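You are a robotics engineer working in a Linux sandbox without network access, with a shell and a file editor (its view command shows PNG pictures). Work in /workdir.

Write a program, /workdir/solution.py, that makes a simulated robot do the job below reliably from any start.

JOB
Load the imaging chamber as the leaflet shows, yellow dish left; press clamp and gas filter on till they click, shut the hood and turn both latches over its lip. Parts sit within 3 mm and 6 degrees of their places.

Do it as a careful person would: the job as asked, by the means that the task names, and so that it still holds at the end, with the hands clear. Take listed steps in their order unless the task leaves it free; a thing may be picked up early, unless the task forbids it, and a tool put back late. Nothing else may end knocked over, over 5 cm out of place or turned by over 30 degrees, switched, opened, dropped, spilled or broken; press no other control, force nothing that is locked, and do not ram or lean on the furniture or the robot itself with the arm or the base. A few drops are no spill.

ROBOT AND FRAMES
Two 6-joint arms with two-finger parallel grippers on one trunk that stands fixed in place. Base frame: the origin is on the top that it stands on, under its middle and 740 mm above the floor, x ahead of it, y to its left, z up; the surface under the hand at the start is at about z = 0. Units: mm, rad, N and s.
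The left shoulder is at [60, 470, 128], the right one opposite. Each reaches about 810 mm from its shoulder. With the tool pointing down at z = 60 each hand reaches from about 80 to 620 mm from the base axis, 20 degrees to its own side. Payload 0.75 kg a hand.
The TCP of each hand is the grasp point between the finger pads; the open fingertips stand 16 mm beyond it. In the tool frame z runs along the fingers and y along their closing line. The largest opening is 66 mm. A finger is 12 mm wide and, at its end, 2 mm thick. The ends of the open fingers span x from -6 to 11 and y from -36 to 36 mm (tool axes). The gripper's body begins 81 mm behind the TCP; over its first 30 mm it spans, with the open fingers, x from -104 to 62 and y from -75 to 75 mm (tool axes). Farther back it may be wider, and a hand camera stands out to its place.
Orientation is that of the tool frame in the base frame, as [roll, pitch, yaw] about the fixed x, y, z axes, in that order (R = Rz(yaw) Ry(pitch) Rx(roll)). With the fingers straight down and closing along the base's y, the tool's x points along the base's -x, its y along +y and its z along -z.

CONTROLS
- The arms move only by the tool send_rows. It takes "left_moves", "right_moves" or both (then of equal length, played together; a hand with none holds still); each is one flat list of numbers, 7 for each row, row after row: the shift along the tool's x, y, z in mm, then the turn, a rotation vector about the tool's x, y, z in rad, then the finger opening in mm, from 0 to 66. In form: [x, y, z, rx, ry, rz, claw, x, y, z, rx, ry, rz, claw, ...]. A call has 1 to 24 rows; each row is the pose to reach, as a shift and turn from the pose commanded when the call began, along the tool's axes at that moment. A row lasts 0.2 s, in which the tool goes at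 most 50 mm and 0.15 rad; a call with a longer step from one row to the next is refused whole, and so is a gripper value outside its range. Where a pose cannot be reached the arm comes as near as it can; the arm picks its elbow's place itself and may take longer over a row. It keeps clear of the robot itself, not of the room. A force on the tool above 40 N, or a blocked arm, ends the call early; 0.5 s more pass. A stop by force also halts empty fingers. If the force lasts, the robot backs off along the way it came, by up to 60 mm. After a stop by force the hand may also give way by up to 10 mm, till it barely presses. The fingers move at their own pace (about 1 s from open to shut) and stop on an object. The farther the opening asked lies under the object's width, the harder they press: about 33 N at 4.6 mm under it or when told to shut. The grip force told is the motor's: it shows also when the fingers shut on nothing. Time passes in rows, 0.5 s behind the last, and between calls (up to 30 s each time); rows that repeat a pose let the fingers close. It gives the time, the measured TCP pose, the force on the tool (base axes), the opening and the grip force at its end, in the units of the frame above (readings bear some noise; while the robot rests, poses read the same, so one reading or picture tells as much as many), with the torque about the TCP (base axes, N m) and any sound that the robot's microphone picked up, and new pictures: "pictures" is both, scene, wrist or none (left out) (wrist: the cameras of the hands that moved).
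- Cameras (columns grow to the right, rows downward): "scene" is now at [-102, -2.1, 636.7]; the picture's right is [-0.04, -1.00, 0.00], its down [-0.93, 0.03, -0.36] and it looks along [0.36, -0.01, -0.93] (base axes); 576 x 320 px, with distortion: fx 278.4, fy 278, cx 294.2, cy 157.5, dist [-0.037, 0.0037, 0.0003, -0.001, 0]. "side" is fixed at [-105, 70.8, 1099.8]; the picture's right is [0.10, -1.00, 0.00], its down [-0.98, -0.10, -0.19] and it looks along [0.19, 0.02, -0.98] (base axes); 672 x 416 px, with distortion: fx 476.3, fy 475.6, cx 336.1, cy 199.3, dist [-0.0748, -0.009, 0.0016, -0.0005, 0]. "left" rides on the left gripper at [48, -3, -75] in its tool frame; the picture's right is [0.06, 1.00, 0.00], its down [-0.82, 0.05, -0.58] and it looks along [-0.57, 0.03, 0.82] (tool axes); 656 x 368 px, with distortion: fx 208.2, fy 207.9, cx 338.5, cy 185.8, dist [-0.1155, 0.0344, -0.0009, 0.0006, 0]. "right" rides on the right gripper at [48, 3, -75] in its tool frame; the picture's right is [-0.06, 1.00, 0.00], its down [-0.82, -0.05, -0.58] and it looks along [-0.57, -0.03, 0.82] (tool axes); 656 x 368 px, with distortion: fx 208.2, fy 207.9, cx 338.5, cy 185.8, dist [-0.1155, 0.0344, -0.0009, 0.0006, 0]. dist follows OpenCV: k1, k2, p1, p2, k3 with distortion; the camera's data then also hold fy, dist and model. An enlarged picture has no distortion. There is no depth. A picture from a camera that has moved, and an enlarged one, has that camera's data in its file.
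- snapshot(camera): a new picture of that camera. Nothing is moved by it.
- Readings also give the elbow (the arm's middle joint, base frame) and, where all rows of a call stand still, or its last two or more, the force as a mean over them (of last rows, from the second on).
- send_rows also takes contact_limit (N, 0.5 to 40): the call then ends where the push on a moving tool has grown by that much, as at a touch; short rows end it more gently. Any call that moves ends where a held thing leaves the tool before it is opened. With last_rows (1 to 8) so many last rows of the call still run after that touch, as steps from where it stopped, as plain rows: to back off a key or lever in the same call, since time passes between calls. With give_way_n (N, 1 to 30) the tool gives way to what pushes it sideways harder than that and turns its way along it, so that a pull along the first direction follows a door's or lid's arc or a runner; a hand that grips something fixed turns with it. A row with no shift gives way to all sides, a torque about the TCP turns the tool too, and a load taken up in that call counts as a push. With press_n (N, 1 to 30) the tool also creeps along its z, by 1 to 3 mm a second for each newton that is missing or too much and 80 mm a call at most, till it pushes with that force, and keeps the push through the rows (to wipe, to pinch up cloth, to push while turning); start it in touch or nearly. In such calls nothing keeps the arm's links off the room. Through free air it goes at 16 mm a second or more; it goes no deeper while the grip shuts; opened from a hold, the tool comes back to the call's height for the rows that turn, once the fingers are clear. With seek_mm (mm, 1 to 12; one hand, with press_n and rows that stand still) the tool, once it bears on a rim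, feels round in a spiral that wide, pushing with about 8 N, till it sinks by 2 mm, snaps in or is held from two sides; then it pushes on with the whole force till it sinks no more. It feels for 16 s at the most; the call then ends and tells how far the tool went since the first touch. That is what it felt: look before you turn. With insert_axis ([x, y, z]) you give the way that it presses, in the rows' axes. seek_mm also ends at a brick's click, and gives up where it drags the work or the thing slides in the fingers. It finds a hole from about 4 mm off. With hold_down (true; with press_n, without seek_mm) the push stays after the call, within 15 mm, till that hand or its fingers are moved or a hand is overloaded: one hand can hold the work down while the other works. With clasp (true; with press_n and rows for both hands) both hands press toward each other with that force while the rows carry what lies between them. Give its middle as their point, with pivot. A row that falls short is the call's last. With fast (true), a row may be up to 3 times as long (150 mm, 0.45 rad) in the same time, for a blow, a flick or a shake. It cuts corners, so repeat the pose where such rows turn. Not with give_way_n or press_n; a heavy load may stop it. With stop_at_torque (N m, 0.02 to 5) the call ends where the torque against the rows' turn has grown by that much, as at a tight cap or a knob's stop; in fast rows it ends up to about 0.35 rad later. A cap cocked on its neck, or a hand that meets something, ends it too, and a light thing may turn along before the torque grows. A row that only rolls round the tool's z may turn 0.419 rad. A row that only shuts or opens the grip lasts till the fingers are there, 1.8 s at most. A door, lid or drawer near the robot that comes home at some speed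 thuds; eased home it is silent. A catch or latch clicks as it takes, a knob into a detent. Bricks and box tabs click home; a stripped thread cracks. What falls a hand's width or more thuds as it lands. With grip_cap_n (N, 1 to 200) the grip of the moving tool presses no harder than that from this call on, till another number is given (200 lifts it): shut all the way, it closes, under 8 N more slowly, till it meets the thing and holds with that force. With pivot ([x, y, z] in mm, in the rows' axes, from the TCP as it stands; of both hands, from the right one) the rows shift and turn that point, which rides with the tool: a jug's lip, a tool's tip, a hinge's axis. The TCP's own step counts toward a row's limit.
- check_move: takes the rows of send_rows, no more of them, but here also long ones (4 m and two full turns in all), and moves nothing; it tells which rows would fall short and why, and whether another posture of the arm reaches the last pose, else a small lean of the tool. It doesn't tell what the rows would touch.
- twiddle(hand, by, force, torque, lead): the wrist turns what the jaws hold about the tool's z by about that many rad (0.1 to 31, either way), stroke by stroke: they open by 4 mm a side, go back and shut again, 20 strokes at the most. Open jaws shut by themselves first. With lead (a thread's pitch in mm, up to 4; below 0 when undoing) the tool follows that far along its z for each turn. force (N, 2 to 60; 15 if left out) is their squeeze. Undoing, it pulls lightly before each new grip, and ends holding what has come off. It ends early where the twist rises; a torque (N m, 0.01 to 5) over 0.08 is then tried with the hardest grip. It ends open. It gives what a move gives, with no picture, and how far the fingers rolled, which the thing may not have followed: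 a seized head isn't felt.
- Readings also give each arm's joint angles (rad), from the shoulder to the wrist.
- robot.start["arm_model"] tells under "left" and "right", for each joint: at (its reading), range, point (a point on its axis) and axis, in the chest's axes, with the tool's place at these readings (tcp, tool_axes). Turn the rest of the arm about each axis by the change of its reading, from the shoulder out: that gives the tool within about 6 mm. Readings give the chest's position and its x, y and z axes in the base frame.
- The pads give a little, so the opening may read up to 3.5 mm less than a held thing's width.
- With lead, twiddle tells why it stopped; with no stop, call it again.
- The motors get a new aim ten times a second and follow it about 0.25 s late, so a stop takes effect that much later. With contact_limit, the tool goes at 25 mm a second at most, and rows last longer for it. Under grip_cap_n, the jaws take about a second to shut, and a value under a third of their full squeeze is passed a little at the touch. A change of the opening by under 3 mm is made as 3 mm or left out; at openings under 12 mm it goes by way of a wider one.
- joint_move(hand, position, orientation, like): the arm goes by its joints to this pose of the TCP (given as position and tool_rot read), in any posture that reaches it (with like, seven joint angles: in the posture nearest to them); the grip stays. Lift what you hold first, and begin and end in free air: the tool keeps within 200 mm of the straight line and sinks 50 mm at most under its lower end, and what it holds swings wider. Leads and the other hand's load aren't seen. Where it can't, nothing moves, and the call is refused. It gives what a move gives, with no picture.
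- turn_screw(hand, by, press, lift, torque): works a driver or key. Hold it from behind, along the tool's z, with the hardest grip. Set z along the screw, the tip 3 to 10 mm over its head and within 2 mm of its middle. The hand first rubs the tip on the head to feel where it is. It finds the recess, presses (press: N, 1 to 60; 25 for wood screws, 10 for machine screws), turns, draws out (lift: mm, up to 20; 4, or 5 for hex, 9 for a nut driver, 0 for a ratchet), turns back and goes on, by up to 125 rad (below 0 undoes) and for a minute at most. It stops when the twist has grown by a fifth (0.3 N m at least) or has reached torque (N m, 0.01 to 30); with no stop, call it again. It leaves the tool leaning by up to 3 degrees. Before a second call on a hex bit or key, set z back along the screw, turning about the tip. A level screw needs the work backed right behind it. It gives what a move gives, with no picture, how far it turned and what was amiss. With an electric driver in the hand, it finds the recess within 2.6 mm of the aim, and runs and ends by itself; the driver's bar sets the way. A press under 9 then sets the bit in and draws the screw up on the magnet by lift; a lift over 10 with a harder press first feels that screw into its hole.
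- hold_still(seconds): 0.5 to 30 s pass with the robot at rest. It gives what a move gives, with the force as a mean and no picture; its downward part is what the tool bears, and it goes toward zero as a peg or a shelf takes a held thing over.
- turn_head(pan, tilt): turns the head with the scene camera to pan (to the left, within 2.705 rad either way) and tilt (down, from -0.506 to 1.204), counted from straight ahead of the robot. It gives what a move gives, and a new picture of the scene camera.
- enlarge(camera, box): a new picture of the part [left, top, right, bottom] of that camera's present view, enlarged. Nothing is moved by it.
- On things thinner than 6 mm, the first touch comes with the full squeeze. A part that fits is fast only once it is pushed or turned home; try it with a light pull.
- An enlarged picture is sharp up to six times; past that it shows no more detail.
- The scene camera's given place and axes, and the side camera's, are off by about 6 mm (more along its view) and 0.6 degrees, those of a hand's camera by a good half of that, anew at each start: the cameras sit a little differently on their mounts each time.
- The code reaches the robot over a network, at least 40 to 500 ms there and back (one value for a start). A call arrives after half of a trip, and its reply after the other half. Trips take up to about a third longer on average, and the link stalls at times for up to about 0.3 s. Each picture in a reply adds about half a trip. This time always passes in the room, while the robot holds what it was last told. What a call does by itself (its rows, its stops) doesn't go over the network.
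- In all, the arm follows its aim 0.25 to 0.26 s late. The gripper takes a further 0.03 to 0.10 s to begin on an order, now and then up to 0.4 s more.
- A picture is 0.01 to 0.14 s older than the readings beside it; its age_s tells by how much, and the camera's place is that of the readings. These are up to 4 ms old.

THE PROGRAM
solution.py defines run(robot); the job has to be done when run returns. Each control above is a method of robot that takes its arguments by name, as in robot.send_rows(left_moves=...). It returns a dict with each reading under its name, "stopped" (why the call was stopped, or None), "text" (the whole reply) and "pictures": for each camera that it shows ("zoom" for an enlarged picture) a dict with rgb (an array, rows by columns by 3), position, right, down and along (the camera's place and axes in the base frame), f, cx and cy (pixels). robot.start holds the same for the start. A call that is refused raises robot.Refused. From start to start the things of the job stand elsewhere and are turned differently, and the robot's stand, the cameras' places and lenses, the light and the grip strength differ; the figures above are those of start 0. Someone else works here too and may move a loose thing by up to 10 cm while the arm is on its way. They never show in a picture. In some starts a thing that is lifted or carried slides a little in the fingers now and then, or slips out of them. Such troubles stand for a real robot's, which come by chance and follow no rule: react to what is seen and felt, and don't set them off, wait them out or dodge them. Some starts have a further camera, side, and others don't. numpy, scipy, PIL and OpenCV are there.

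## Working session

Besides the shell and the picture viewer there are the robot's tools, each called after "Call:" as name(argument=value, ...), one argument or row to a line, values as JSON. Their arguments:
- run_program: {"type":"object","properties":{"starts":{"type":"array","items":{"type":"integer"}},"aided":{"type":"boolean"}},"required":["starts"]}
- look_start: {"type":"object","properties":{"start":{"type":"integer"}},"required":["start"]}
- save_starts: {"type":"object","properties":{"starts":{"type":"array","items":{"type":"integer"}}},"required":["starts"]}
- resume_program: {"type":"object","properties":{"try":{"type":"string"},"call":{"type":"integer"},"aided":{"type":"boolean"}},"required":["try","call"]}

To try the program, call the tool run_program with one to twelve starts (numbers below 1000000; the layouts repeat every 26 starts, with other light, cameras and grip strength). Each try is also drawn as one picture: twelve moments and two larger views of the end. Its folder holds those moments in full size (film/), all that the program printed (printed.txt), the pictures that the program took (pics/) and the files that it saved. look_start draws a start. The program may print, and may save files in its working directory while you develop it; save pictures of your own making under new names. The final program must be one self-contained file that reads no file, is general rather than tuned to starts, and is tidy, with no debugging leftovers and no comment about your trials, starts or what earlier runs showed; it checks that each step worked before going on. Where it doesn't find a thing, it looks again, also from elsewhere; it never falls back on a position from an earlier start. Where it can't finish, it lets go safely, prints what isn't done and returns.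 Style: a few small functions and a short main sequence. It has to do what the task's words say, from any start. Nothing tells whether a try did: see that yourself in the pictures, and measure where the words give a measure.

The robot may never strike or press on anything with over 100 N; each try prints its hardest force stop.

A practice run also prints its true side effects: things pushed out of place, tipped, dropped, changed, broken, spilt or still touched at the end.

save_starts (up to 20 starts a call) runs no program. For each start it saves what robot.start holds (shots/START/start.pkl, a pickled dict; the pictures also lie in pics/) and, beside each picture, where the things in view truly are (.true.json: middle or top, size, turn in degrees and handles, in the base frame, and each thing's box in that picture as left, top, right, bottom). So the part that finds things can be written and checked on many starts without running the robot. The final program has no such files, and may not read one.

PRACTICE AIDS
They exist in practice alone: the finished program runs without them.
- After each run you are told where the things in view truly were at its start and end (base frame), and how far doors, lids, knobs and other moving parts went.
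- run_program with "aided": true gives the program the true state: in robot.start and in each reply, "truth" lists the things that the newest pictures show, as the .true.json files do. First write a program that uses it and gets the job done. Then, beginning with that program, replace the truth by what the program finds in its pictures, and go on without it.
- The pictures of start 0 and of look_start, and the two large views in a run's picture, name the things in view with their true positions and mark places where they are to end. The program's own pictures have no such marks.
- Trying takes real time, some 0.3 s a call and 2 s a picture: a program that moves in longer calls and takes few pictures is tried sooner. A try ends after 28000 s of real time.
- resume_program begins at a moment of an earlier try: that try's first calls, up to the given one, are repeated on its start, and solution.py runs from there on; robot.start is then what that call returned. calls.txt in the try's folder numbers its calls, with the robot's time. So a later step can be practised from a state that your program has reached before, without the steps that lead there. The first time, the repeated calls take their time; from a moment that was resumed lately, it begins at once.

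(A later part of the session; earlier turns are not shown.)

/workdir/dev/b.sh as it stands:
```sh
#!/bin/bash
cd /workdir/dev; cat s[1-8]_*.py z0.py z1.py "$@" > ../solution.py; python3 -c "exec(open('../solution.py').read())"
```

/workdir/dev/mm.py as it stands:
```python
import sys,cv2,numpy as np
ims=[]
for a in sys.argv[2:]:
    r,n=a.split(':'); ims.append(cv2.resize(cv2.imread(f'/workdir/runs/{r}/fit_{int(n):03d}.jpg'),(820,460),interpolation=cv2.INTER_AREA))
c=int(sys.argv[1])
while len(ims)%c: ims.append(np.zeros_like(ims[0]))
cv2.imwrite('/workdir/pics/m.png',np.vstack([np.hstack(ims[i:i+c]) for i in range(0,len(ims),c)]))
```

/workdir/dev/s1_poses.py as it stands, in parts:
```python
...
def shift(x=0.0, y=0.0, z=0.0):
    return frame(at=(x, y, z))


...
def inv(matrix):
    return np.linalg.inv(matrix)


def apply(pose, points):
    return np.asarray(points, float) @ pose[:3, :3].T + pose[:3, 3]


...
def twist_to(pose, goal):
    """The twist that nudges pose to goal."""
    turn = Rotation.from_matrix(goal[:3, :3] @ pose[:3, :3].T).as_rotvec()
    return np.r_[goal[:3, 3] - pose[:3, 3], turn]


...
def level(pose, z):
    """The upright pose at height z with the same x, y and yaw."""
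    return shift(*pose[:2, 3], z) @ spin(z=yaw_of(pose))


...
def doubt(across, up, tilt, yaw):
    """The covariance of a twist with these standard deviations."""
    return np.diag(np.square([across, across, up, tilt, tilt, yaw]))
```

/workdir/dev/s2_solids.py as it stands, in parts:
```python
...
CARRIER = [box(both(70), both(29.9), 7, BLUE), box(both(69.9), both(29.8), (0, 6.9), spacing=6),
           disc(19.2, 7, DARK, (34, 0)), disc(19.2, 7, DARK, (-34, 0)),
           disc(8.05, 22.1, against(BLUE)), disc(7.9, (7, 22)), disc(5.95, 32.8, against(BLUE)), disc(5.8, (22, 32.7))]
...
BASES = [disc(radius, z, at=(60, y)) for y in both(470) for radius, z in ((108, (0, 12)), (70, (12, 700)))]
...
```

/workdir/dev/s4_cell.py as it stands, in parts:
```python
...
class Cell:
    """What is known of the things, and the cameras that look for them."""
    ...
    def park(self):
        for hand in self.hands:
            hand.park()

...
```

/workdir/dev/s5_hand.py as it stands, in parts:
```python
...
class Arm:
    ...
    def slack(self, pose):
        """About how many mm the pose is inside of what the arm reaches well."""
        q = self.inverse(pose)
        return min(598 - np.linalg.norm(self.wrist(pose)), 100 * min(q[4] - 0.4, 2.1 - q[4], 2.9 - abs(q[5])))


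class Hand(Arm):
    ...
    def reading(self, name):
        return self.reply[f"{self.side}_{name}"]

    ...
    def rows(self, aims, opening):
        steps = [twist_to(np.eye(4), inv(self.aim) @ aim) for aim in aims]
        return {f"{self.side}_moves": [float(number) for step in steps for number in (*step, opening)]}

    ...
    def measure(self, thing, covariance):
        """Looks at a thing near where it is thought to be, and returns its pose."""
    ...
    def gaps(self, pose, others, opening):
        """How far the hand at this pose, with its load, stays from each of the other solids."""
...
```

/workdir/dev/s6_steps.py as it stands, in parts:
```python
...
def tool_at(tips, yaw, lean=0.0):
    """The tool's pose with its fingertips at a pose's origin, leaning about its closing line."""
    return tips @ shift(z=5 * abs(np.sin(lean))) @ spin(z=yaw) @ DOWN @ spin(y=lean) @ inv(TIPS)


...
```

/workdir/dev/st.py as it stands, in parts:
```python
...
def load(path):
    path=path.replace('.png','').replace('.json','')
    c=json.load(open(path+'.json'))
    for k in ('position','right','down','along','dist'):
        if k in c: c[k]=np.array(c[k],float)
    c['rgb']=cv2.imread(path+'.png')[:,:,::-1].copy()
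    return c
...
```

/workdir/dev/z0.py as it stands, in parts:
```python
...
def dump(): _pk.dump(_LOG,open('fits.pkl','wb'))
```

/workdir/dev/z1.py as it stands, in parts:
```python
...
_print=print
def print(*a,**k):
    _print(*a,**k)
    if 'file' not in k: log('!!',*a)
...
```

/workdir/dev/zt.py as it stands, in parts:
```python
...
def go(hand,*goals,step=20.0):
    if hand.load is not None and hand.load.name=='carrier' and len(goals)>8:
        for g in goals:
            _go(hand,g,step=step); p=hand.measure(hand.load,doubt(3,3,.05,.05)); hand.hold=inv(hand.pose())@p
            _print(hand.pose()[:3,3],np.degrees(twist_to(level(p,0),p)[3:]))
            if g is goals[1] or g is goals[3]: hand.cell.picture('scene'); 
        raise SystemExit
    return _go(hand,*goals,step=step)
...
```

```bash
cd /workdir; python3 dev/mm.py 2 049_start74:97 049_start74:99 049_start74:100 049_start74:106 049_start74:108 049_start74:120; awk '/>> load red dish/{f=1} f{print}' runs/049_start74/log.txt | grep -v "look err\|marks" | sed -n 190,320p | cut -c1-130
```

```text
>> line_up
left t=410 rows 6 at [196.8  -4.9  41.5] F [  3.6 -12.3   5.4] open 33.6 
left t=412 rows 7 at [196.7  -5.3  45.9] F [-0.3  1.5  3.8] open 33.6 
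  settled miss [-0.2 -0.3 -0.7] [-0.1 -0.1 -0.2] sag [ -0.  -23.4 -10.2   1.1   3.3   0.2]
left t=413 rows 1 at [196.6  -5.3  45.8] F [-0.9  2.3  2.9] open 33.6 
    fit 144 DISH q=0.77 n=83 d=[ 0.1 -0.2 -0.2] [-0.5 -0.   0. ]
>> offset red dish
   offset 0.39 0.27 [0.4 0.1 0.3] [-0.4  0.   0.3]
>> lower red dish
left t=416 rows 6 at [197.7  -5.4  41.5] F [ 2.4 -7.   6.5] open 33.6 
left t=417 rows 1 at [197.7  -5.4  41.5] F [ 3.4 -9.6  9.1] open 33.6 
left t=418 rows 1 at [197.6  -6.6  40.6] F [ 0.5 -3.5  8.1] open 33.6 
left t=418 rows 1 at [197.6  -6.7  40.4] F [ 1.1 -4.7  9.1] open 33.6 
left t=419 rows 1 at [197.6  -6.8  40.4] F [ 1.8 -6.5 12.4] open 33.6 
left t=420 rows 1 at [197.6  -6.9  40.3] F [ 1.  -6.7 13.9] open 33.6 
left t=421 rows 1 at [197.6  -6.9  40.3] F [ 2.5 -7.5 17. ] open 33.6 
left t=422 rows 2 at [197.5  -6.9  40.3] F [  3.3 -12.7   7.7] open 33.6 
left t=423 rows 1 at [197.5  -7.   40.3] F [  1.8 -12.3   7.1] open 33.6 
    fit 146 DISH q=0.76 n=74 d=[0.  0.1 0.3] [ 0.1 -0.1  0. ]
>> offset red dish
   offset 1.74 3.11 [ 1.1 -1.4  3.1] [-0.6 -0.5 -0.2]
left t=425 rows 5 at [197.   -8.3  52.3] F [-5.4 16.6 -2.6] open 33.6 
!! the red dish does not go into its place
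left t=426 rows 1 at [197.1  -8.4  52.3] F [-5.1 16.6 -1.3] open 33.6 
>> put_back red dish
left t=427 rows 3 at [197.2  -8.3  69.5] F [ 0.1 -2.4 -6.8] open 33.6 
left t=430 rows 10 at [ 73.1 -65.4  65.3] F [-1.3 26.3 -3.2] open 33.6 
left t=433 rows 11 at [ 73.  -64.1  28.5] F [ 0.3 -4.   4.6] open 33.6 
left t=435 rows 6 at [ 72.9 -63.3  25.1] F [-0.2 -6.9  2.8] open 33.6 
  settled miss [-0.1  0.1  0.8] [ 0.1 -0.1  0. ] sag [  0.8 -21.8 -10.2  -1.5   4.7  -1. ]
left t=436 rows 1 at [ 72.7 -63.3  24.1] F [-0.5 -6.9  4.6] open 33.6 
left t=436 rows 1 at [ 72.6 -63.5  23.3] F [-0.2 -4.9  5. ] open 33.6 
left t=437 rows 1 at [ 73.2 -64.1  22.8] F [-0.1 -3.1  4.6] open 33.6 
left t=438 rows 1 at [ 72.8 -63.1  19.8] F [-0.2 -6.1  4. ] open 33.6 
left t=439 rows 1 at [ 72.9 -63.5  19.3] F [ 0.6 -4.9  4.5] open 33.6 
left t=440 rows 1 at [ 73.3 -63.6  18.7] F [ 0.3 -4.3  7.1] open 33.6 
left t=441 rows 1 at [ 73.3 -63.6  18.6] F [  0.4 -19.   12.2] open 33.6 
left t=442 rows 2 at [ 73.3 -63.6  18.7] F [-1.6 17.6  2.1] open 33.6 
>> let_go
left t=443 rows 1 at [ 70.7 -63.5  17.7] F [ -0.2 -17.    7.6] open 42.3 
left t=445 rows 6 at [ 71.  -67.4  43.3] F [-0.9 23.1 -0.8] open 42.7 
left t=453 rows 35 at [248.2 469.9 261.3] F [-5.8 -0.1 -7.1] open 42.7 
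>> load red dish
    fit 147 DISH q=0.85 n=100 d=[-0.4  1.3 -1. ] [0.  0.  0.1]
    fit 148 CLAMP q=0.97 n=220 d=[-0.   0.1 -0.1] [-0.  0. -0.]
    fit 149 FILTER q=0.66 n=48 d=[-0.3 -0.1 -0. ] [-0. -0. -0.]
    fit 150 COVER q=0.92 n=102 d=[-0.9  0.5 -0.1] [ 0.  0. -0.]
    fit 151 COVER q=0.92 n=102 d=[-1.   0.4 -0.1] [ 0.  0. -0.]
>> plan_grip red dish
   reaches right [ 72.9 -56.2  22.5] 12 False
   reaches right [ 73.6 -58.6  23.5] 12 False
   reaches right [ 73.6 -58.6  23.5] 12 False
   plan right yaw 105.0 lean -9.0 [-0.   0.1 23.5] seat yaw 75.0 5.6s
>> pick red dish
right t=461 rows 1 at [ 254.1 -463.3  256.8] F [-1.8 -0.4 -1. ] open 50.4 
right t=462 rows 1 at [ 254.1 -463.3  256.8] F [-2.   0.3 -1.3] open 50.4 
right t=469 rows 26 at [ 73.7 -58.4  80.2] F [ 0.7 -9.8 -0.3] open 50.4 
right t=470 rows 1 at [ 73.7 -57.9  80.4] F [-0.5 -7.1  0.3] open 50.4 
    fit 154 DISH q=0.82 n=100 d=[ 0.1  0.9 -2.1] [-0.1 -0.  -0. ]
>> offset red dish
   offset 0.91 -2.10 [ 0.1  0.9 -2.1] [ 0.  0. -0.]
right t=473 rows 10 at [ 73.1 -57.1  52.8] F [-0.2  1.9  4.8] open 50.4 
  settled miss [ 0.6 -0.6 -3.4] [-0.2  0.2  0. ] sag [ -0.5 -18.6  -6.5   1.   -2.1  -1.2]
right t=474 rows 1 at [ 73.1 -57.3  52.6] F [0.3 1.2 3.9] open 50.4 
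    fit 156 DISH q=0.80 n=98 d=[ 0.3  0.4 -0.4] [-0.1  0.  -0. ]
>> offset red dish
   offset 1.37 -2.52 [ 0.4  1.3 -2.5] [ 0.  0. -0.]
right t=477 rows 9 at [ 73.7 -56.9  24.9] F [0.3 1.6 4.9] open 50.4 
  settled miss [ 0.2 -0.4 -0.9] [-0.4  0.1 -0.3] sag [ -1.  -16.5  -8.4   1.6   1.5   0.4]
right t=478 rows 1 at [ 73.7 -57.1  24.7] F [0.2 2.8 5.1] open 50.4 
    fit 158 DISH q=0.75 n=92 d=[ 0.4  0.4 -0.3] [-0. -0. -0.]
>> offset red dish
   offset 1.85 -2.83 [ 0.8  1.7 -2.8] [ 0.  0. -0.]
right t=479 rows 3 at [ 74.7 -56.6  21.8] F [0.7 2.5 4.9] open 50.4 
right t=481 rows 1 at [ 73.7 -57.9  20.5] F [-1.  -1.4  5.5] open 33.6 
right t=482 rows 6 at [ 73.7 -58.2  45.5] F [-0.1  0.4 -8.5] open 33.6 
right t=483 rows 1 at [ 73.7 -58.   45.8] F [ 0.5  0.8 -8.4] open 33.6 
    fit 160 DISH q=0.68 n=72 d=[-0.7 -0.4  0.1] [-0.3 -0.1 -0. ]
>> set_down red dish
right t=486 rows 10 at [197.8  -5.   96.5] F [ -5.4 -14.5  -1.9] open 33.6 
right t=487 rows 1 at [197.9  -4.8  96.6] F [ -4.4 -12.9  -2.5] open 33.6 
    fit 162 DISH q=0.57 n=72 d=[0.1 0.  0. ] [ 0.2 -0.4  0.2]
    fit 163 DISH q=0.64 n=74 d=[0.1 0.  0. ] [ 0.3 -0.5  1.6]
right t=491 rows 11 at [198.9  -4.1  62. ] F [0.8 2.  5.3] open 33.6 
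  settled miss [-0.3 -0.  -0.8] [-0.2 -0.  -0.1] sag [ -0.3 -15.   -9.5   0.4   3.1   2.1]
right t=492 rows 1 at [198.8  -4.2  61.7] F [0.4 1.8 4.6] open 33.6 
    fit 165 DISH q=0.93 n=72 d=[-0.1 -0.1 -0.1] [-0.2  0.1 -0. ]
>> line_up
right t=494 rows 7 at [198.9  -5.3  50.1] F [0.7 2.  5.8] open 33.6 
  settled miss [-0.7  0.1  0.2] [-0.1 -0.3  0.2] sag [  1.5 -15.2  -9.7  -2.8   3.7   3.6]
right t=495 rows 1 at [199.   -5.6  49.8] F [0.5 1.5 4.7] open 33.6 
    fit 167 DISH q=0.89 n=71 d=[-0.1 -0.3  0.4] [-0.5  0.  -0. ]
>> offset red dish
   offset 0.69 -0.09 [ 0.3 -0.6 -0.1] [-0.4  0.4 -0.1]
>> lower red dish
right t=498 rows 6 at [198.8  -5.1  44.2] F [-0.6  1.3  4.3] open 33.6 
right t=499 rows 1 at [198.8  -5.   42.6] F [0.5 1.  4.6] open 33.6 
right t=500 rows 1 at [198.8  -4.8  42.3] F [1.8 4.4 8.3] open 33.6 
right t=500 rows 1 at [198.9  -4.1  42.1] F [ 1.9  3.4 10.2] open 33.6 
right t=501 rows 1 at [198.9  -3.9  42.1] F [ 1.   1.4 10.9] open 33.6 
right t=502 rows 1 at [199.   -3.6  42.1] F [ 1.2  3.7 13.8] open 33.6 
right t=503 rows 1 at [199.2  -3.2  42.1] F [ 0.7  1.4 14.3] open 33.6 
right t=504 rows 2 at [198.9  -3.6  42.2] F [-0.8 -3.7  5.1] open 33.6 
right t=505 rows 1 at [198.9  -3.5  42.2] F [0.9 1.7 6.7] open 33.6 
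    fit 169 DISH q=0.93 n=56 d=[ 0.   0.1 -0.2] [-0.4  0.1 -0. ]
>> offset red dish
   offset 1.96 0.06 [1.  1.7 0.1] [-0.3 -0.1 -0.4]
>> let_go
right t=506 rows 1 at [199.3  -3.6  41.4] F [-0.4 -1.1  4.5] open 43.8 
right t=508 rows 6 at [198.5  -9.1  63.4] F [ 1.2  1.  -7.5] open 43.8 
right t=509 rows 1 at [198.5  -8.9  63.8] F [ 0.2  1.  -8.2] open 43.8 
    fit 171 DISH q=0.82 n=78 d=[0.7 0.3 0.2] [-0.4  0.3 -0. ]
>> offset red dish
   offset 0.72 0.16 [0.7 0.3 0.2] [-0.4  0.3 -0. ]
>> let_go
right t=511 rows 1 at [198.2  -8.2  64.6] F [-0.4  0.5 -5.8] open 52.8 
right t=512 rows 6 at [196.3 -13.   86.7] F [ 0.8  2.5 -7.9] open 52.8 
right t=520 rows 28 at [ 247.9 -469.8  260. ] F [-5.2  1.8 -7.6] open 52.8 
>> load cover of the yellow dish
    fit 172 CLAMP q=0.96 n=220 d=[-0.   0.1 -0.1] [-0.  0. -0.]
    fit 173 FILTER q=0.66 n=48 d=[-0.3 -0.  -0. ] [-0. -0. -0.]
    fit 174 COVER q=0.92 n=102 d=[-0.9  0.5 -0.1] [ 0.  0. -0.]
    fit 175 COVER q=0.92 n=102 d=[-1.1  0.4 -0.1] [ 0.  0. -0.]
>> plan_grip cover of the yellow dish
   plan right yaw 90.0 lean -0.0 [ 0.   2.6 19. ] seat yaw 90.0 1.7s
>> pick cover of the yellow dish
right t=523 rows 1 at [ 252.2 -463.9  256. ] F [-1.2  0.  -0.7] open 56.7 
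right t=524 rows 1 at [ 252.2 -463.9  256. ] F [-1.4  0.4  0. ] open 56.7 
right t=529 rows 20 at [ 142.6 -188.8   74.9] F [-2.7 -8.1  0.2] open 56.7 
right t=530 rows 1 at [ 142.4 -188.3   74.7] F [-1.6 -8.4  0.4] open 56.7 
    fit 178 COVER q=0.86 n=102 d=[-0.7  1.6 -3.6] [ 0.1 -0.  -0. ]
```

View /workdir/pics/m.png

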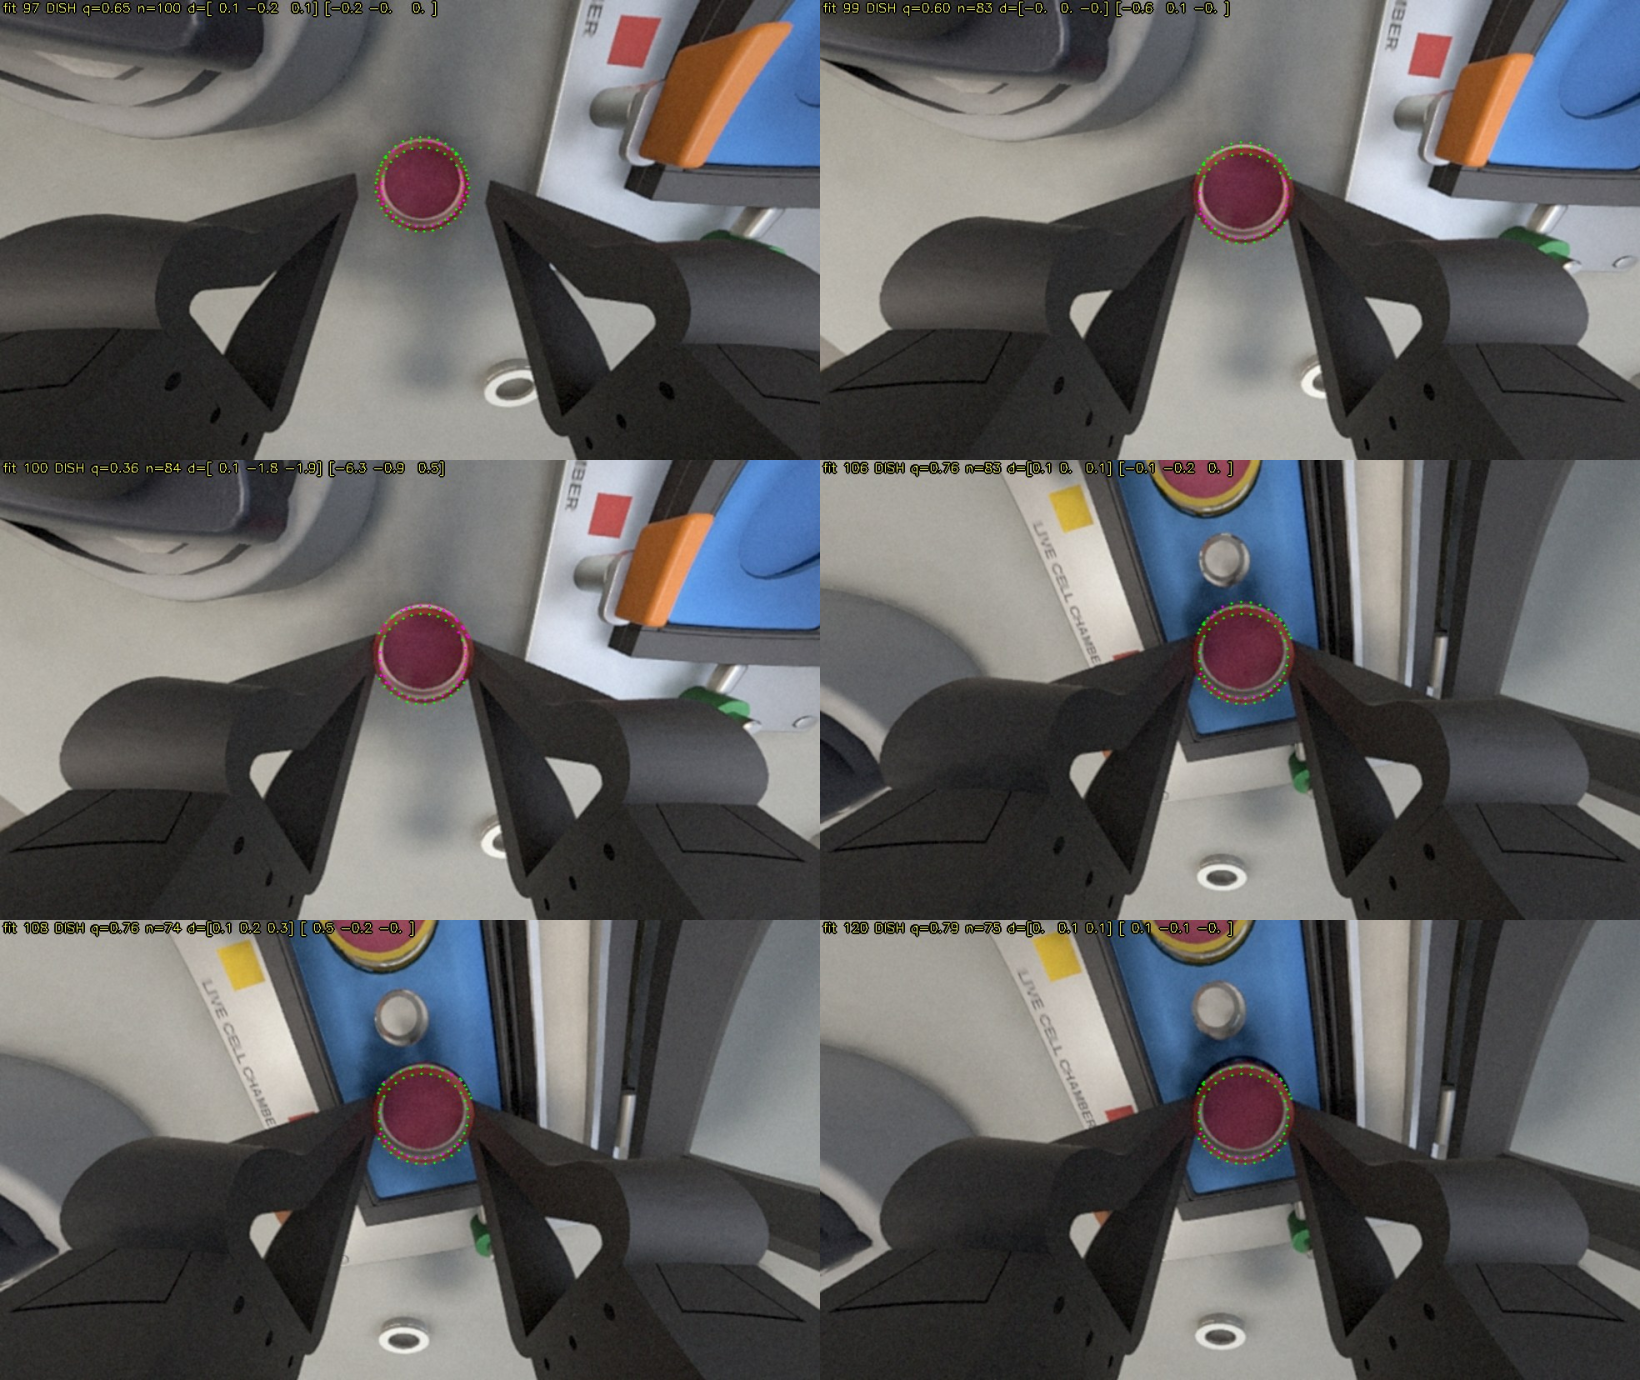

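```bash
cd /workdir; cat dev/z0.py dev/z1.py | head -120; cat dev/w6.py; grep -n "yellow dish\|!!\|reaches" runs/049_start75/log.txt | head -40
```

```text
import pickle as _pk, time as _time
np.set_printoptions(precision=1, suppress=True, linewidth=220)
_LOG=[]; _fit=fit; _OUT=open('log.txt','w')
def log(*a): print(*a,file=_OUT,flush=True)
def _show(view,solids,pose,text,sc=1.5):
    im=(255*(view.rgb/255)**0.75).astype(np.uint8)
    im=cv2.resize(im,None,fx=sc,fy=sc,interpolation=cv2.INTER_CUBIC)[:,:,::-1].copy()
    px,nr,_,tones=outline(view,solids,pose)
    if len(px):
        gap,w=nearest_edges(view,px,nr,tones,.8)
        for u,k in zip(px,w): cv2.circle(im,tuple(np.round(((u+0.5)*sc-0.5)*16).astype(int).tolist()),14,(0,255,0) if k>.15 else (255,0,255),-1,cv2.LINE_AA,4)
    cv2.putText(im,text,(3,14),0,0.5,(0,0,0),3); cv2.putText(im,text,(3,14),0,0.5,(0,255,255),1)
    return im
def fit(view,solids,guess,covariance,tries=3):
    r=_fit(view,solids,guess,covariance,tries); n=len(_LOG)
    name=next((k for k,v in globals().items() if v is solids),'marks' if len(solids)>8 else 'other')
    t=twist_to(guess,r[0]); npx=len(outline(view,solids,r[0])[0])
    text='fit %d %s q=%.2f n=%d d=%s %s'%(n,name,r[1],npx,t[:3],np.degrees(t[3:])); log('   ',text)
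    cv2.imwrite('fit_%03d.jpg'%n,_show(view,solids,r[0],text),[1,88])
    _LOG.append(dict(name=name,rgb=view.rgb.astype(np.uint8),focal=view.focal,centre=view.centre,dist=view.dist,view=view.pose,guess=guess,cov=covariance,pose=r[0],q=r[1]))
    return r
def dump(): _pk.dump(_LOG,open('fits.pkl','wb'))

_run=run; _TR={}
def _wrapm(cls,name,after):
    f=getattr(cls,name)
    def g(self,*a,**k):
        try: return f(self,*a,**k)
        finally: after(self,*a,**k)
    setattr(cls,name,g)
def _after_send(h,aims,**k):
    r=h.reply; extra=[l for l in r['text'].split('\n') if any(w in l.lower() for w in('sound','click','thud','heard','short','stop'))]
    log(h.side,'t=%.0f'%r['t'],'rows',len(aims),'at',h.pose()[:3,3],'F',np.array(h.reading('wrist_force')),'open',h.reading('opening'),r['stopped'] or '',*extra)
_wrapm(Hand,'send',_after_send)
def _after_settle(h,goal,within=.5):
    t=twist_to(h.pose(),goal); log('  settled miss',t[:3],np.degrees(t[3:]),'sag',h.sag*1000)
_wrapm(Hand,'settle',_after_settle)
def _after_look(h,at=None): log('  look err',np.degrees(h.error[:6]),h.error[6:])
_wrapm(Hand,'look',_after_look)
_reaches=Hand.reaches
def _r2(h,poses,opening,spare):
    r=_reaches(h,poses,opening,spare)
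    if not r or spare<12: log('   reaches',h.side,poses[0][:3,3],spare,r)
    return r
Hand.reaches=_r2
_print=print
def print(*a,**k):
    _print(*a,**k)
    if 'file' not in k: log('!!',*a)
def _trace(name):
    f=globals()[name]
    def g(*a,**k):
        t0=_time.time(); log('>>',name,*[x.name for x in a if hasattr(x,'name')])
        r=f(*a,**k)
        if name=='plan_grip': log('   plan',r[0].side,'yaw',np.degrees(yaw_of(a[1].pose@r[1][0]@DOWN)).round(),'lean',np.degrees(np.arcsin(r[1][0][2,0])).round(),r[1][0][:3,3],'seat yaw',np.degrees(yaw_of(r[1][2]@r[1][1]@DOWN)).round(),'%.1fs'%(_time.time()-t0))
        if name=='hood_angle': log('   hood at %.1f'%np.degrees(r))
        if name=='offset': log('   offset %.2f %.2f'%r,(a[1]-a[2])[:3,3],np.degrees(twist_to(a[2],a[1])[3:]))
        return r
    globals()[name]=g
for _n in('load','plan_grip','pick','set_down','line_up','lower','let_go','offset','shut_hood','turn_latch','put_back','hood_angle'):
    if _n in globals(): _trace(_n)
def run(robot):
    try: _run(robot)
    except Trouble as e: print('GAVE UP',e)
    finally: dump()
from w1 import *
L=layouts()
def cheapest(plans,o,w):
    for p in sorted(plans,key=lambda p:p[0])[:14]: print('   %.0f'%p[0],p[1].side,np.degrees(p[3]))
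    raise Trouble
for n,k in ((0,1),(1,1),(1,0),(0,0),(3,1)):
    cell=make(L[n]); 
    for p in cell.parts: p.pose,p.fixed=p.place(),True
    cell.hood.pose=cell.hood_at(0)
    print(cell.chamber.pose[:2,3],k); t=time.time()
    import st; st.cheapest=cheapest
    with suppress(Trouble): turn_latch(cell,cell.latches[k],both(PI/2)[k])
    print(time.time()-t)
233:>> load yellow dish
241:>> plan_grip yellow dish
243:>> pick yellow dish
254:!! the yellow dish is not where it was
259:>> load yellow dish
267:>> plan_grip yellow dish
268:!! no hand reaches the yellow dish and its place
269:>> load yellow dish
277:>> plan_grip yellow dish
278:!! no hand reaches the yellow dish and its place
279:>> load yellow dish
287:>> plan_grip yellow dish
288:!! no hand reaches the yellow dish and its place
289:>> load yellow dish
297:>> plan_grip yellow dish
298:!! no hand reaches the yellow dish and its place
299:>> load yellow dish
307:>> plan_grip yellow dish
308:!! no hand reaches the yellow dish and its place
309:>> load yellow dish
317:>> plan_grip yellow dish
318:!! no hand reaches the yellow dish and its place
319:>> load yellow dish
327:>> plan_grip yellow dish
328:!! no hand reaches the yellow dish and its place
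329:!! Not done: load the yellow dish, load the red dish, load the cover of the yellow dish, load the cover of the red dish, load the clamp, load the gas filter, shut the hood, turn the left latch, turn the right latch
```

```bash
cd /workdir; cat dev/w1.py; cat dev/st.py; python3 - <<'E'
import pickle
d=pickle.load(open('shots/0/start.pkl','rb'))
for k,v in d['arm_model']['right'].items(): print(k,v)
E
ls runs/049_start75 | head; ls runs/049_start75/film
```

```text
from st import *
import re
class Fake:
    def __init__(s): s.start=pickle.load(open('/workdir/shots/3/start.pkl','rb'))
Hand.reaches=lambda h,poses,opening,spare: min(h.gaps(p,MAST,opening).min() for p in poses)>11+spare*.7
def layouts():
    out={}
    for f in sorted(glob.glob('/workdir/shots/*/pics')):
        seen={}
        for j in glob.glob(f+'/*.true.json'):
            d=json.load(open(j))
            for t in (d if isinstance(d,list) else d['things']): seen[(t['name'],round(t['centre'][0]/8),round(t['centre'][1]/8))]=t
        out[int(f.split('/')[-2])]=list(seen.values())
    return out
def make(things):
    cell=Cell(Fake()); g=lambda n:[t for t in things if t['name']==n]
    P=lambda t,z=0,a=0: shift(*t['centre'][:2],z)@spin(z=np.radians(t['yaw']+a))
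    pv=g('chamber hood')[0]['pivot']; cell.set_chamber(shift(pv[0]-63,pv[1]))
    cell.leaflet.pose=P(g('leaflet')[0],0,90); cell.peg.pose=P(g('gas filter')[0]); cell.cameras=['scene']
    src=g('wick trough')+g('dish carrier')+g('imaging dish')[:2]+g('dish cover')[:2]+g('dish clamp')+g('gas filter')
    for p,t in zip(cell.parts,src): p.pose=P(t,p.rest)
    return cell
def report(cell,part):
    t0=time.time(); hand,(grip,hold,goal)=plan_grip(cell,part); names=[(th.name,s) for th in cell.known(part) for s in th.body() if not s.flat]+[('robot',s) for s in MAST+BASES]
    txt=''
    for pose,op in ((part.pose@grip,part.width+16),(goal@hold,part.width+6)):
        g=np.min([hand.gaps(shift(z=z)@pose,[s for _,s in names],op) for z in (0,25,50)],0)
        txt+=' | y%4.0f tilt%3.0f gap%5.1f %-10s sl%4.0f'%(np.degrees(yaw_of(pose@DOWN)),np.degrees(np.arccos(-pose[2,2]+1e-9*pose[2,2])),g.min(),names[g.argmin()][0][:10],min(hand.slack(shift(z=z)@pose) for z in (0,50)))
    return '%-9s %s%s %.1fs'%(part.name[:9],hand.side[0],txt,time.time()-t0)
if __name__=='__main__':
    for n,things in sorted(layouts().items()):
        if n>12: continue
        cell=make(things); print('--',n)
        for part in cell.parts:
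            print(report(cell,part)); part.pose,part.fixed=part.place(),True
import json,pickle,glob,sys,time,os
for _f in sorted(glob.glob('/workdir/dev/s[1-8]_*.py')): exec(compile(open(_f).read(),_f,'exec'))
np.set_printoptions(precision=2, suppress=True, linewidth=200)
def load(path):
    path=path.replace('.png','').replace('.json','')
    c=json.load(open(path+'.json'))
    for k in ('position','right','down','along','dist'):
        if k in c: c[k]=np.array(c[k],float)
    c['rgb']=cv2.imread(path+'.png')[:,:,::-1].copy()
    return c
def show(view,items,sc=1.5,text='',gamma=0.7,size=None):
    im=(255*(view.rgb/255)**gamma).astype(np.uint8)
    im=cv2.resize(im,None,fx=sc,fy=sc,interpolation=cv2.INTER_CUBIC)[:,:,::-1].copy()
    cols=[(0,255,0),(255,0,255),(0,200,255),(255,255,0)]
    for n,(solids,pose) in enumerate(items):
        px,nr,_,_=outline(view,solids,pose)
        for u in px: cv2.circle(im,tuple(np.round(((u+0.5)*sc-0.5)*16).astype(int).tolist()),14,cols[n%4],-1,cv2.LINE_AA,4)
    if size: im=cv2.resize(im,size,interpolation=cv2.INTER_AREA)
    cv2.putText(im,text,(3,14),0,0.5,(0,0,0),3); cv2.putText(im,text,(3,14),0,0.5,(0,255,255),1)
    return im
def sheet(ims,cols,out='/workdir/pics/m.png'):
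    h,w=ims[0].shape[:2]; ims=[i if i.shape[:2]==(h,w) else cv2.resize(i,(w,h)) for i in ims]
    while len(ims)%cols: ims.append(np.zeros_like(ims[0]))
    cv2.imwrite(out,np.vstack([np.hstack(ims[i:i+cols]) for i in range(0,len(ims),cols)]))
def fview(r):
    v=View.__new__(View); v.rgb=r['rgb'].astype(np.float32); v.focal,v.centre,v.dist,v.pose,v.blockers=r['focal'],r['centre'],r['dist'],r['view'],[]
    return v
def show2(view,solids,pose,text='',sc=1.5,crop=None):
    im=(255*(view.rgb/255)**0.75).astype(np.uint8)
    im=cv2.resize(im,None,fx=sc,fy=sc,interpolation=cv2.INTER_CUBIC)[:,:,::-1].copy()
    px,nr,_,tones=outline(view,solids,pose)
    if len(px):
        gap,w=nearest_edges(view,px,nr,tones,.8)
        for u,k in zip(px,w): cv2.circle(im,tuple(np.round(((u+0.5)*sc-0.5)*16).astype(int).tolist()),18,(0,255,0) if k>.15 else (255,0,255),-1,cv2.LINE_AA,4)
    if crop is not None:
        c=(np.array(crop[0])*sc).astype(int); w,h=crop[1]
        im=cv2.getRectSubPix(im,(w,h),(float(c[0]),float(c[1])))
    cv2.putText(im,text,(3,14),0,0.5,(0,0,0),3); cv2.putText(im,text,(3,14),0,0.5,(0,255,255),1)
    return im
def rec(run,n): return pickle.load(open(f'/workdir/runs/{run}/fits.pkl','rb'))[n]
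at [1.12225, 0.83322, 0.0, 0.27716, 0.00157, 2.04797, 1.11788]
range [[-3.05433, 3.05433], [-1.81514, 1.22173], [0.0, 0.0], [0.03491, 3.10669], [-3.05433, 3.05433], [-1.8326, 2.19911], [-3.05433, 3.05433]]
point [[60.0, -470.0, -48.0], [60.0, -470.0, 0.0], [60.0, -470.0, 0.0], [173.7, -233.9, 157.7], [251.4, -72.4, 246.6], [290.2, 8.3, 291.0], [289.3, 6.8, 186.3]]
axis [[0.0, 0.0, 1.0], [-0.9011, 0.4337, 0.0], [0.0, 0.0, 0.0], [-0.9011, 0.4337, 0.0], [0.3885, 0.8072, 0.4443], [-0.9014, 0.433, 0.0015], [-0.0086, -0.0146, -0.9999]]
slides [False, False, False, False, False, False, False]
tcp [288.6, 5.4, 91.3]
tool_axes [[-1.0, -0.0043, 0.0079], [-0.0044, 0.9999, -0.0145], [-0.0078, -0.0146, -0.9999]]
calls.txt
film
film.png
fit_000.jpg
fit_001.jpg
fit_002.jpg
fit_003.jpg
fit_004.jpg
fit_005.jpg
fit_006.jpg
00_0s.png
01_18s.png
02_32s.png
03_46s.png
04_64s.png
05_90s.png
06_120s.png
07_148s.png
08_186s.png
09_227s.png
10_233s.png
11_237s.png
```

```bash
cd /workdir; cat > dev/zg.py <<'E'

def run(robot):
    cell=Cell(robot); hand=cell.hands[1]; hand.park(); out={}
    for ang in (64,):
      for r in (105,116,130,150):
        at=shift(60+r*np.cos(np.radians(ang)),-470+r*np.sin(np.radians(ang)),6.5)
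        for lean in (0,-18,18,-36,36):
            row=''
            for turn in range(0,360,30):
                pose=tool_at(at,np.radians(ang+turn),np.radians(lean))
                g=hand.gaps(pose,BASES,51).min(); sl=hand.slack(pose)
                res=robot.check_move(**hand.rows([shift(z=120)@pose,shift(z=60)@pose,pose],51))['text']
                out[r,lean,turn]=res
                row+=' %s%3.0f/%-4.0f'%('.' if 'short' in res else 'Y',g,sl)
            _print(r,'%3d'%lean,row)
    _pk.dump(out,open('guard.pkl','wb'))
E
dev/b.sh zg.py
```

```text
(no output)
```

Call:
run_program(
  starts=[75],
  aided=true,
)

```text
start 75: the program ran to its end; ended at 41 s after 242 calls; force stops 0; side effects: none; picture: runs/051_start75/film.png
truly, at the start (base frame, mm): wick trough middle [291.0, 270.0, 10.0], turned -91.0 degrees; dish carrier middle [199.0, 252.0, 17.0], turned -74.0 degrees; imaging dish middle [53.0, -293.0, 7.0], turned -78.0 degrees; dish cover middle [251.0, -197.0, 5.0], turned -88.0 degrees; imaging dish middle [69.0, -208.0, 7.0], turned -129.0 degrees; dish cover middle [188.0, -269.0, 5.0], turned -84.0 degrees; dish clamp middle [41.0, 198.0, 8.0], turned -92.0 degrees; gas filter middle [370.0, -231.0, 24.0], turned -107.0 degrees; chamber hood middle [316.0, 20.0, 85.0], turned to 105.0 degrees (shut 0.0, open 105.0); filter peg middle [370.0, -231.0, 7.0], turned -107.0 degrees; leaflet middle [455.0, 325.0, 133.0], turned -98.0 degrees; left hood latch middle [137.0, 76.0, 38.0], turned to 0.0 degrees (shut 90.0, open 0.0); right hood latch middle [137.0, -36.0, 38.0], turned to 0.0 degrees (shut 90.0, open 0.0)
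truly, at the end (base frame, mm): wick trough middle [291.0, 270.0, 10.0], turned -91.0 degrees; dish carrier middle [199.0, 252.0, 17.0], turned -74.0 degrees; imaging dish middle [53.0, -293.0, 7.0], turned -78.0 degrees; dish cover middle [251.0, -197.0, 5.0], turned -88.0 degrees; imaging dish middle [69.0, -208.0, 7.0], turned -129.0 degrees; dish cover middle [188.0, -269.0, 5.0], turned -84.0 degrees; dish clamp middle [41.0, 198.0, 8.0], turned -92.0 degrees; gas filter middle [370.0, -231.0, 24.0], turned -107.0 degrees; chamber hood middle [316.0, 20.0, 85.0], turned to 105.0 degrees (shut 0.0, open 105.0); leaflet middle [455.0, 325.0, 133.0], turned -98.0 degrees; left hood latch middle [137.0, 76.0, 38.0], turned to 0.0 degrees (shut 90.0, open 0.0); right hood latch middle [137.0, -36.0, 38.0], turned to 0.0 degrees (shut 90.0, open 0.0); filter peg middle [370.0, -231.0, 7.0], turned -107.0 degrees
truly, parts that move: chamber hood turns from 0 (shut) to 105 (open) degrees: 105 at the start, 105 to 105 on the way, 105 at the end; left hood latch turns from 90 (shut) to 0 (open) degrees: 0 at the start, 0 to 0 on the way, 0 at the end; right hood latch turns from 90 (shut) to 0 (open) degrees: 0 at the start, 0 to 0 on the way, 0 at the end
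-36/29   .-41/53   .-39/53   .-37/52   .-29/52  
105 -18  .-62/51   .-57/57   .-53/59   .-39/59   .-13/28   .-29/1    .-31/-24  .-29/1    .-13/28   .-39/59   .-53/59   .-56/57  
105  18  . -2/66   . -7/65   . -8/63   .-38/61   .-53/59   .-56/60   .-57/-24  .-56/60   .-53/59   .-38/61   . -9/63   . -7/65  
105 -36  .-59/-24  .-65/46   .-53/30   .-24/17   . -6/4    . -6/-10  . -1/-24  . -6/-10  . -6/4    .-25/17   .-53/30   .-65/46  
105  36  . -1/84   . -6/83   . -6/78   .-22/73   .-53/70   .-61/82   .-63/32   .-61/82   .-53/70   .-21/73   . -6/78   . -6/83  
116   0  .-19/49   .-19/49   .-27/49   .-29/49   .-31/50   .-31/29   .-60/-24  .-31/29   .-31/50   .-28/49   .-27/49   .-19/49  
116 -18  .-56/43   .-51/49   .-43/54   .-28/59   . -6/30   .-18/2    .-20/-24  .-19/2    . -6/30   .-28/59   .-44/54   .-51/49  
116  18  .  7/66   . -3/65   . -6/62   .-27/58   .-44/55   .-51/51   .-58/-24  .-51/51   .-43/55   .-27/58   . -6/62   . -3/65  
116 -36  .-59/-24  .-63/57   .-43/34   .-17/20   . -6/6    . -1/-9   .  7/-24  . -1/-9   . -6/6    .-16/20   .-44/34   .-62/57  
116  36  .  7/85   . -1/83   . -6/78   .-14/72   .-43/67   .-66/76   .-63/15   .-66/76   .-43/67   .-14/72   . -6/78   . -1/83  
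130   0  . -5/46   . -5/46   .-14/46   .-15/46   .-17/46   .-24/29   .-46/-24  .-23/29   .-17/46   .-14/46   .-14/46   . -5/46  
130 -18  .-44/33   .-43/40   .-31/49   .-14/56   . -2/32   . -5/3    . -6/-24  . -5/3    . -2/32   .-15/56   .-32/49   .-44/40  
130  18  Y 18/66   .  6/64   . -2/61   .-14/55   .-32/49   .-44/42   .-63/-24  .-44/42   .-31/49   .-13/55   . -2/61   .  6/64  
130 -36  .-62/45   .-50/66   .-31/39   . -5/23   . -0/8    .  8/-8   . 18/-24  Y  7/-8   . -1/8    . -5/23   .-32/39   .-50/66  
130  36  Y 18/83   Y  7/85   . -1/79   . -5/71   .-31/64   .-54/66   .-60/-24  .-54/66   .-31/64   . -4/71   . -0/79   .  8/85  
150   0  Y 14/42   . 15/42   .  6/43   .  5/43   .  2/43   . -9/29   .-26/-24  .-10/29   .  2/43   .  5/43   .  6/43   . 14/42  
150 -18  .-25/23   .-27/31   .-13/43   .  5/53   . 13/34   Y 15/5    . 12/-24  Y 15/5    . 11/34   .  5/53   .-13/43   .-28/31  
150  18  Y 37/66   Y 23/64   . 11/59   .  5/52   .-14/43   .-30/32   .-66/-24  .-29/32   .-14/43   .  6/52   . 13/59   Y 22/64  
150 -36  .-46/14   .-34/50   .-14/45   .  8/27   . 16/11   Y 24/-6   . 41/-24  Y 24/-6   Y 14/11   .  8/27   .-15/45   .-34/50  
150  36  Y 41/81   Y 24/83   Y 14/79   .  8/69   .-15/59   .-38/51   .-49/-24  .-38/51   .-14/59   .  8/69   . 16/79   Y 24/83
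```

```bash
cd /workdir; cat > dev/zu.py <<'E'

def set_down(hand,part,goal):
    def rep(tag):
        p=hand.measure(hand.load,doubt(3,3,.05,.05)); hand.hold=inv(hand.pose())@p
        r=np.hypot(*(apply(p,CARRIER[1].corners)[:,:2]-hand.shoulder[:2]).T).min()
        _print(tag,hand.pose()[:3,3],np.degrees(twist_to(level(p,0),p)[3:]),'r',round(r),'F',np.array(hand.reading('wrist_force')))
    start=hand.pose(); rep('start')
    out=(start[:2,3]-hand.shoulder[:2]); out=out/np.linalg.norm(out)
    for d in (35,20,10,0):
        hand.go(shift(*(d*out))@start,step=6); rep('out %d'%d)
        for z in (12,24,36,60):
            hand.go(shift(*(d*out),z)@start,step=4); rep('   up %d'%z)
        hand.go(shift(*(d*out))@start,step=6)
    raise SystemExit
def load(cell,part,_l=load):
    if part.name!='trough': _l(cell,part)
E
dev/b.sh zu.py
```

```text
(no output)
```

Call:
run_program(
  starts=[91],
  aided=true,
)

```text
start 91: the program ran to its end; ended at 171 s after 109 calls; force stops 0; side effects: ch carrier is still touched; picture: runs/052_start91/film.png
truly, at the start (base frame, mm): wick trough middle [284.0, 242.0, 10.0], turned -89.0 degrees; dish carrier middle [154.0, 323.0, 17.0], turned -86.0 degrees; imaging dish middle [81.0, -207.0, 7.0], turned -61.0 degrees; dish cover middle [195.0, -159.0, 5.0], turned -91.0 degrees; imaging dish middle [18.0, -85.0, 7.0], turned -122.0 degrees; dish cover middle [221.0, -250.0, 5.0], turned -102.0 degrees; dish clamp middle [33.0, 290.0, 8.0], turned -67.0 degrees; gas filter middle [263.0, -112.0, 24.0], turned -101.0 degrees; chamber hood middle [266.0, 70.0, 85.0], turned to 105.0 degrees (shut 0.0, open 105.0); filter peg middle [263.0, -112.0, 7.0], turned -101.0 degrees; leaflet middle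 [420.0, 308.0, 133.0], turned -93.0 degrees; right hood latch middle [87.0, 14.0, 38.0], turned to 0.0 degrees (shut 90.0, open 0.0); left hood latch middle [87.0, 126.0, 38.0], turned to 0.0 degrees (shut 90.0, open 0.0)
truly, at the end (base frame, mm): wick trough middle [284.0, 242.0, 10.0], turned -89.0 degrees; dish carrier middle [155.0, 326.0, 44.0], turned -89.0 degrees; imaging dish middle [81.0, -207.0, 7.0], turned -61.0 degrees; dish cover middle [195.0, -159.0, 5.0], turned -91.0 degrees; imaging dish middle [18.0, -85.0, 7.0], turned -122.0 degrees; dish cover middle [221.0, -250.0, 5.0], turned -102.0 degrees; dish clamp middle [33.0, 290.0, 8.0], turned -67.0 degrees; gas filter middle [263.0, -112.0, 24.0], turned -101.0 degrees; left hood latch middle [87.0, 126.0, 38.0], turned to 0.0 degrees (shut 90.0, open 0.0); leaflet middle [420.0, 308.0, 133.0], turned -93.0 degrees; chamber hood middle [266.0, 70.0, 85.0], turned to 105.0 degrees (shut 0.0, open 105.0); right hood latch middle [87.0, 14.0, 38.0], turned to 0.0 degrees (shut 90.0, open 0.0); filter peg middle [263.0, -112.0, 7.0], turned -101.0 degrees
truly, parts that move: chamber hood turns from 0 (shut) to 105 (open) degrees: 105 at the start, 105 to 105 on the way, 105 at the end; right hood latch turns from 90 (shut) to 0 (open) degrees: 0 at the start, 0 to 0 on the way, 0 at the end; left hood latch turns from 90 (shut) to 0 (open) degrees: 0 at the start, 0 to 0 on the way, 0 at the end
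start [140.6 323.   52.4] [-0.5 -0.3  0. ] r 90 F [ 0.7 -0.9 -9. ]
out 35 [156.9 293.6  50.8] [-0.4 -0.2  0. ] r 123 F [-3.   7.5 -1.6]
   up 12 [156.7 292.5  65. ] [-0.9 -0.3  0. ] r 124 F [ 0.7 -0.9 -9.7]
   up 24 [156.6 292.7  76.8] [-0.9 -0.3  0. ] r 124 F [ 0.5  0.9 -9.5]
   up 36 [156.9 292.9  88.4] [-1.1 -0.3  0. ] r 124 F [-0.1 -0.2 -9.3]
   up 60 [156.  293.6 112.1] [-1.2 -0.5  0. ] r 123 F [-0.3 -1.4 -8.9]
out 20 [150.2 305.   53.4] [-0.8 -0.4  0. ] r 110 F [ 4.5 -9.2 -4.4]
   up 12 [149.8 306.4  65.1] [-0.9 -0.4  0. ] r 109 F [-1.6 -0.7 -8.8]
   up 24 [149.1 306.4  77.6] [-0.9 -0.4  0. ] r 108 F [-0.7 -1.  -9.8]
   up 36 [149.  306.   88.4] [-1.  -0.3  0. ] r 109 F [-0.4 -0.9 -8.5]
   up 60 [149.5 306.5 112.5] [-1.1 -0.6  0. ] r 109 F [ 1.1 -0.2 -8.8]
out 10 [145.1 314.   53.5] [-0.9 -0.7  0. ] r 100 F [ 4.4 -8.4 -4.1]
   up 12 [144.9 314.7  65.5] [-6.9 -1.5  0.1] r 101 F [-1.9  1.2 -8.2]
   up 24 [145.1 314.6  77.1] [-6.8 -1.7  0.1] r 101 F [-0.6  0.1 -8.7]
   up 36 [145.1 314.4  88.8] [-6.9 -1.5  0.1] r 101 F [ 0.6 -1.6 -9.7]
   up 60 [143.9 315.  113. ] [-8.2 -1.6  0.1] r 100 F [-1.6  0.3 -8.2]
out 0 [140.2 323.4  53.3] [-7.9 -1.6  0.1] r 91 F [ 4.3 -9.1 -2.9]
   up 12 [140.2 324.6  64.2] [-10.5  -1.7   0.1] r 91 F [ 0.9  0.8 -9.5]
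   up 24 [140.6 324.5  75.7] [-20.3  -2.4   0.4] r 95 F [  0.4  -0.1 -10.9]
   up 36 [140.9 324.6  89.5] [-28.3  -3.3   0.9] r 101 F [ 0.1  2.1 -8.1]
   up 60 [140.2 324.3 112.8] [-28.6  -3.4   0.9] r 101 F [-0.3  0.4 -7.3]
```

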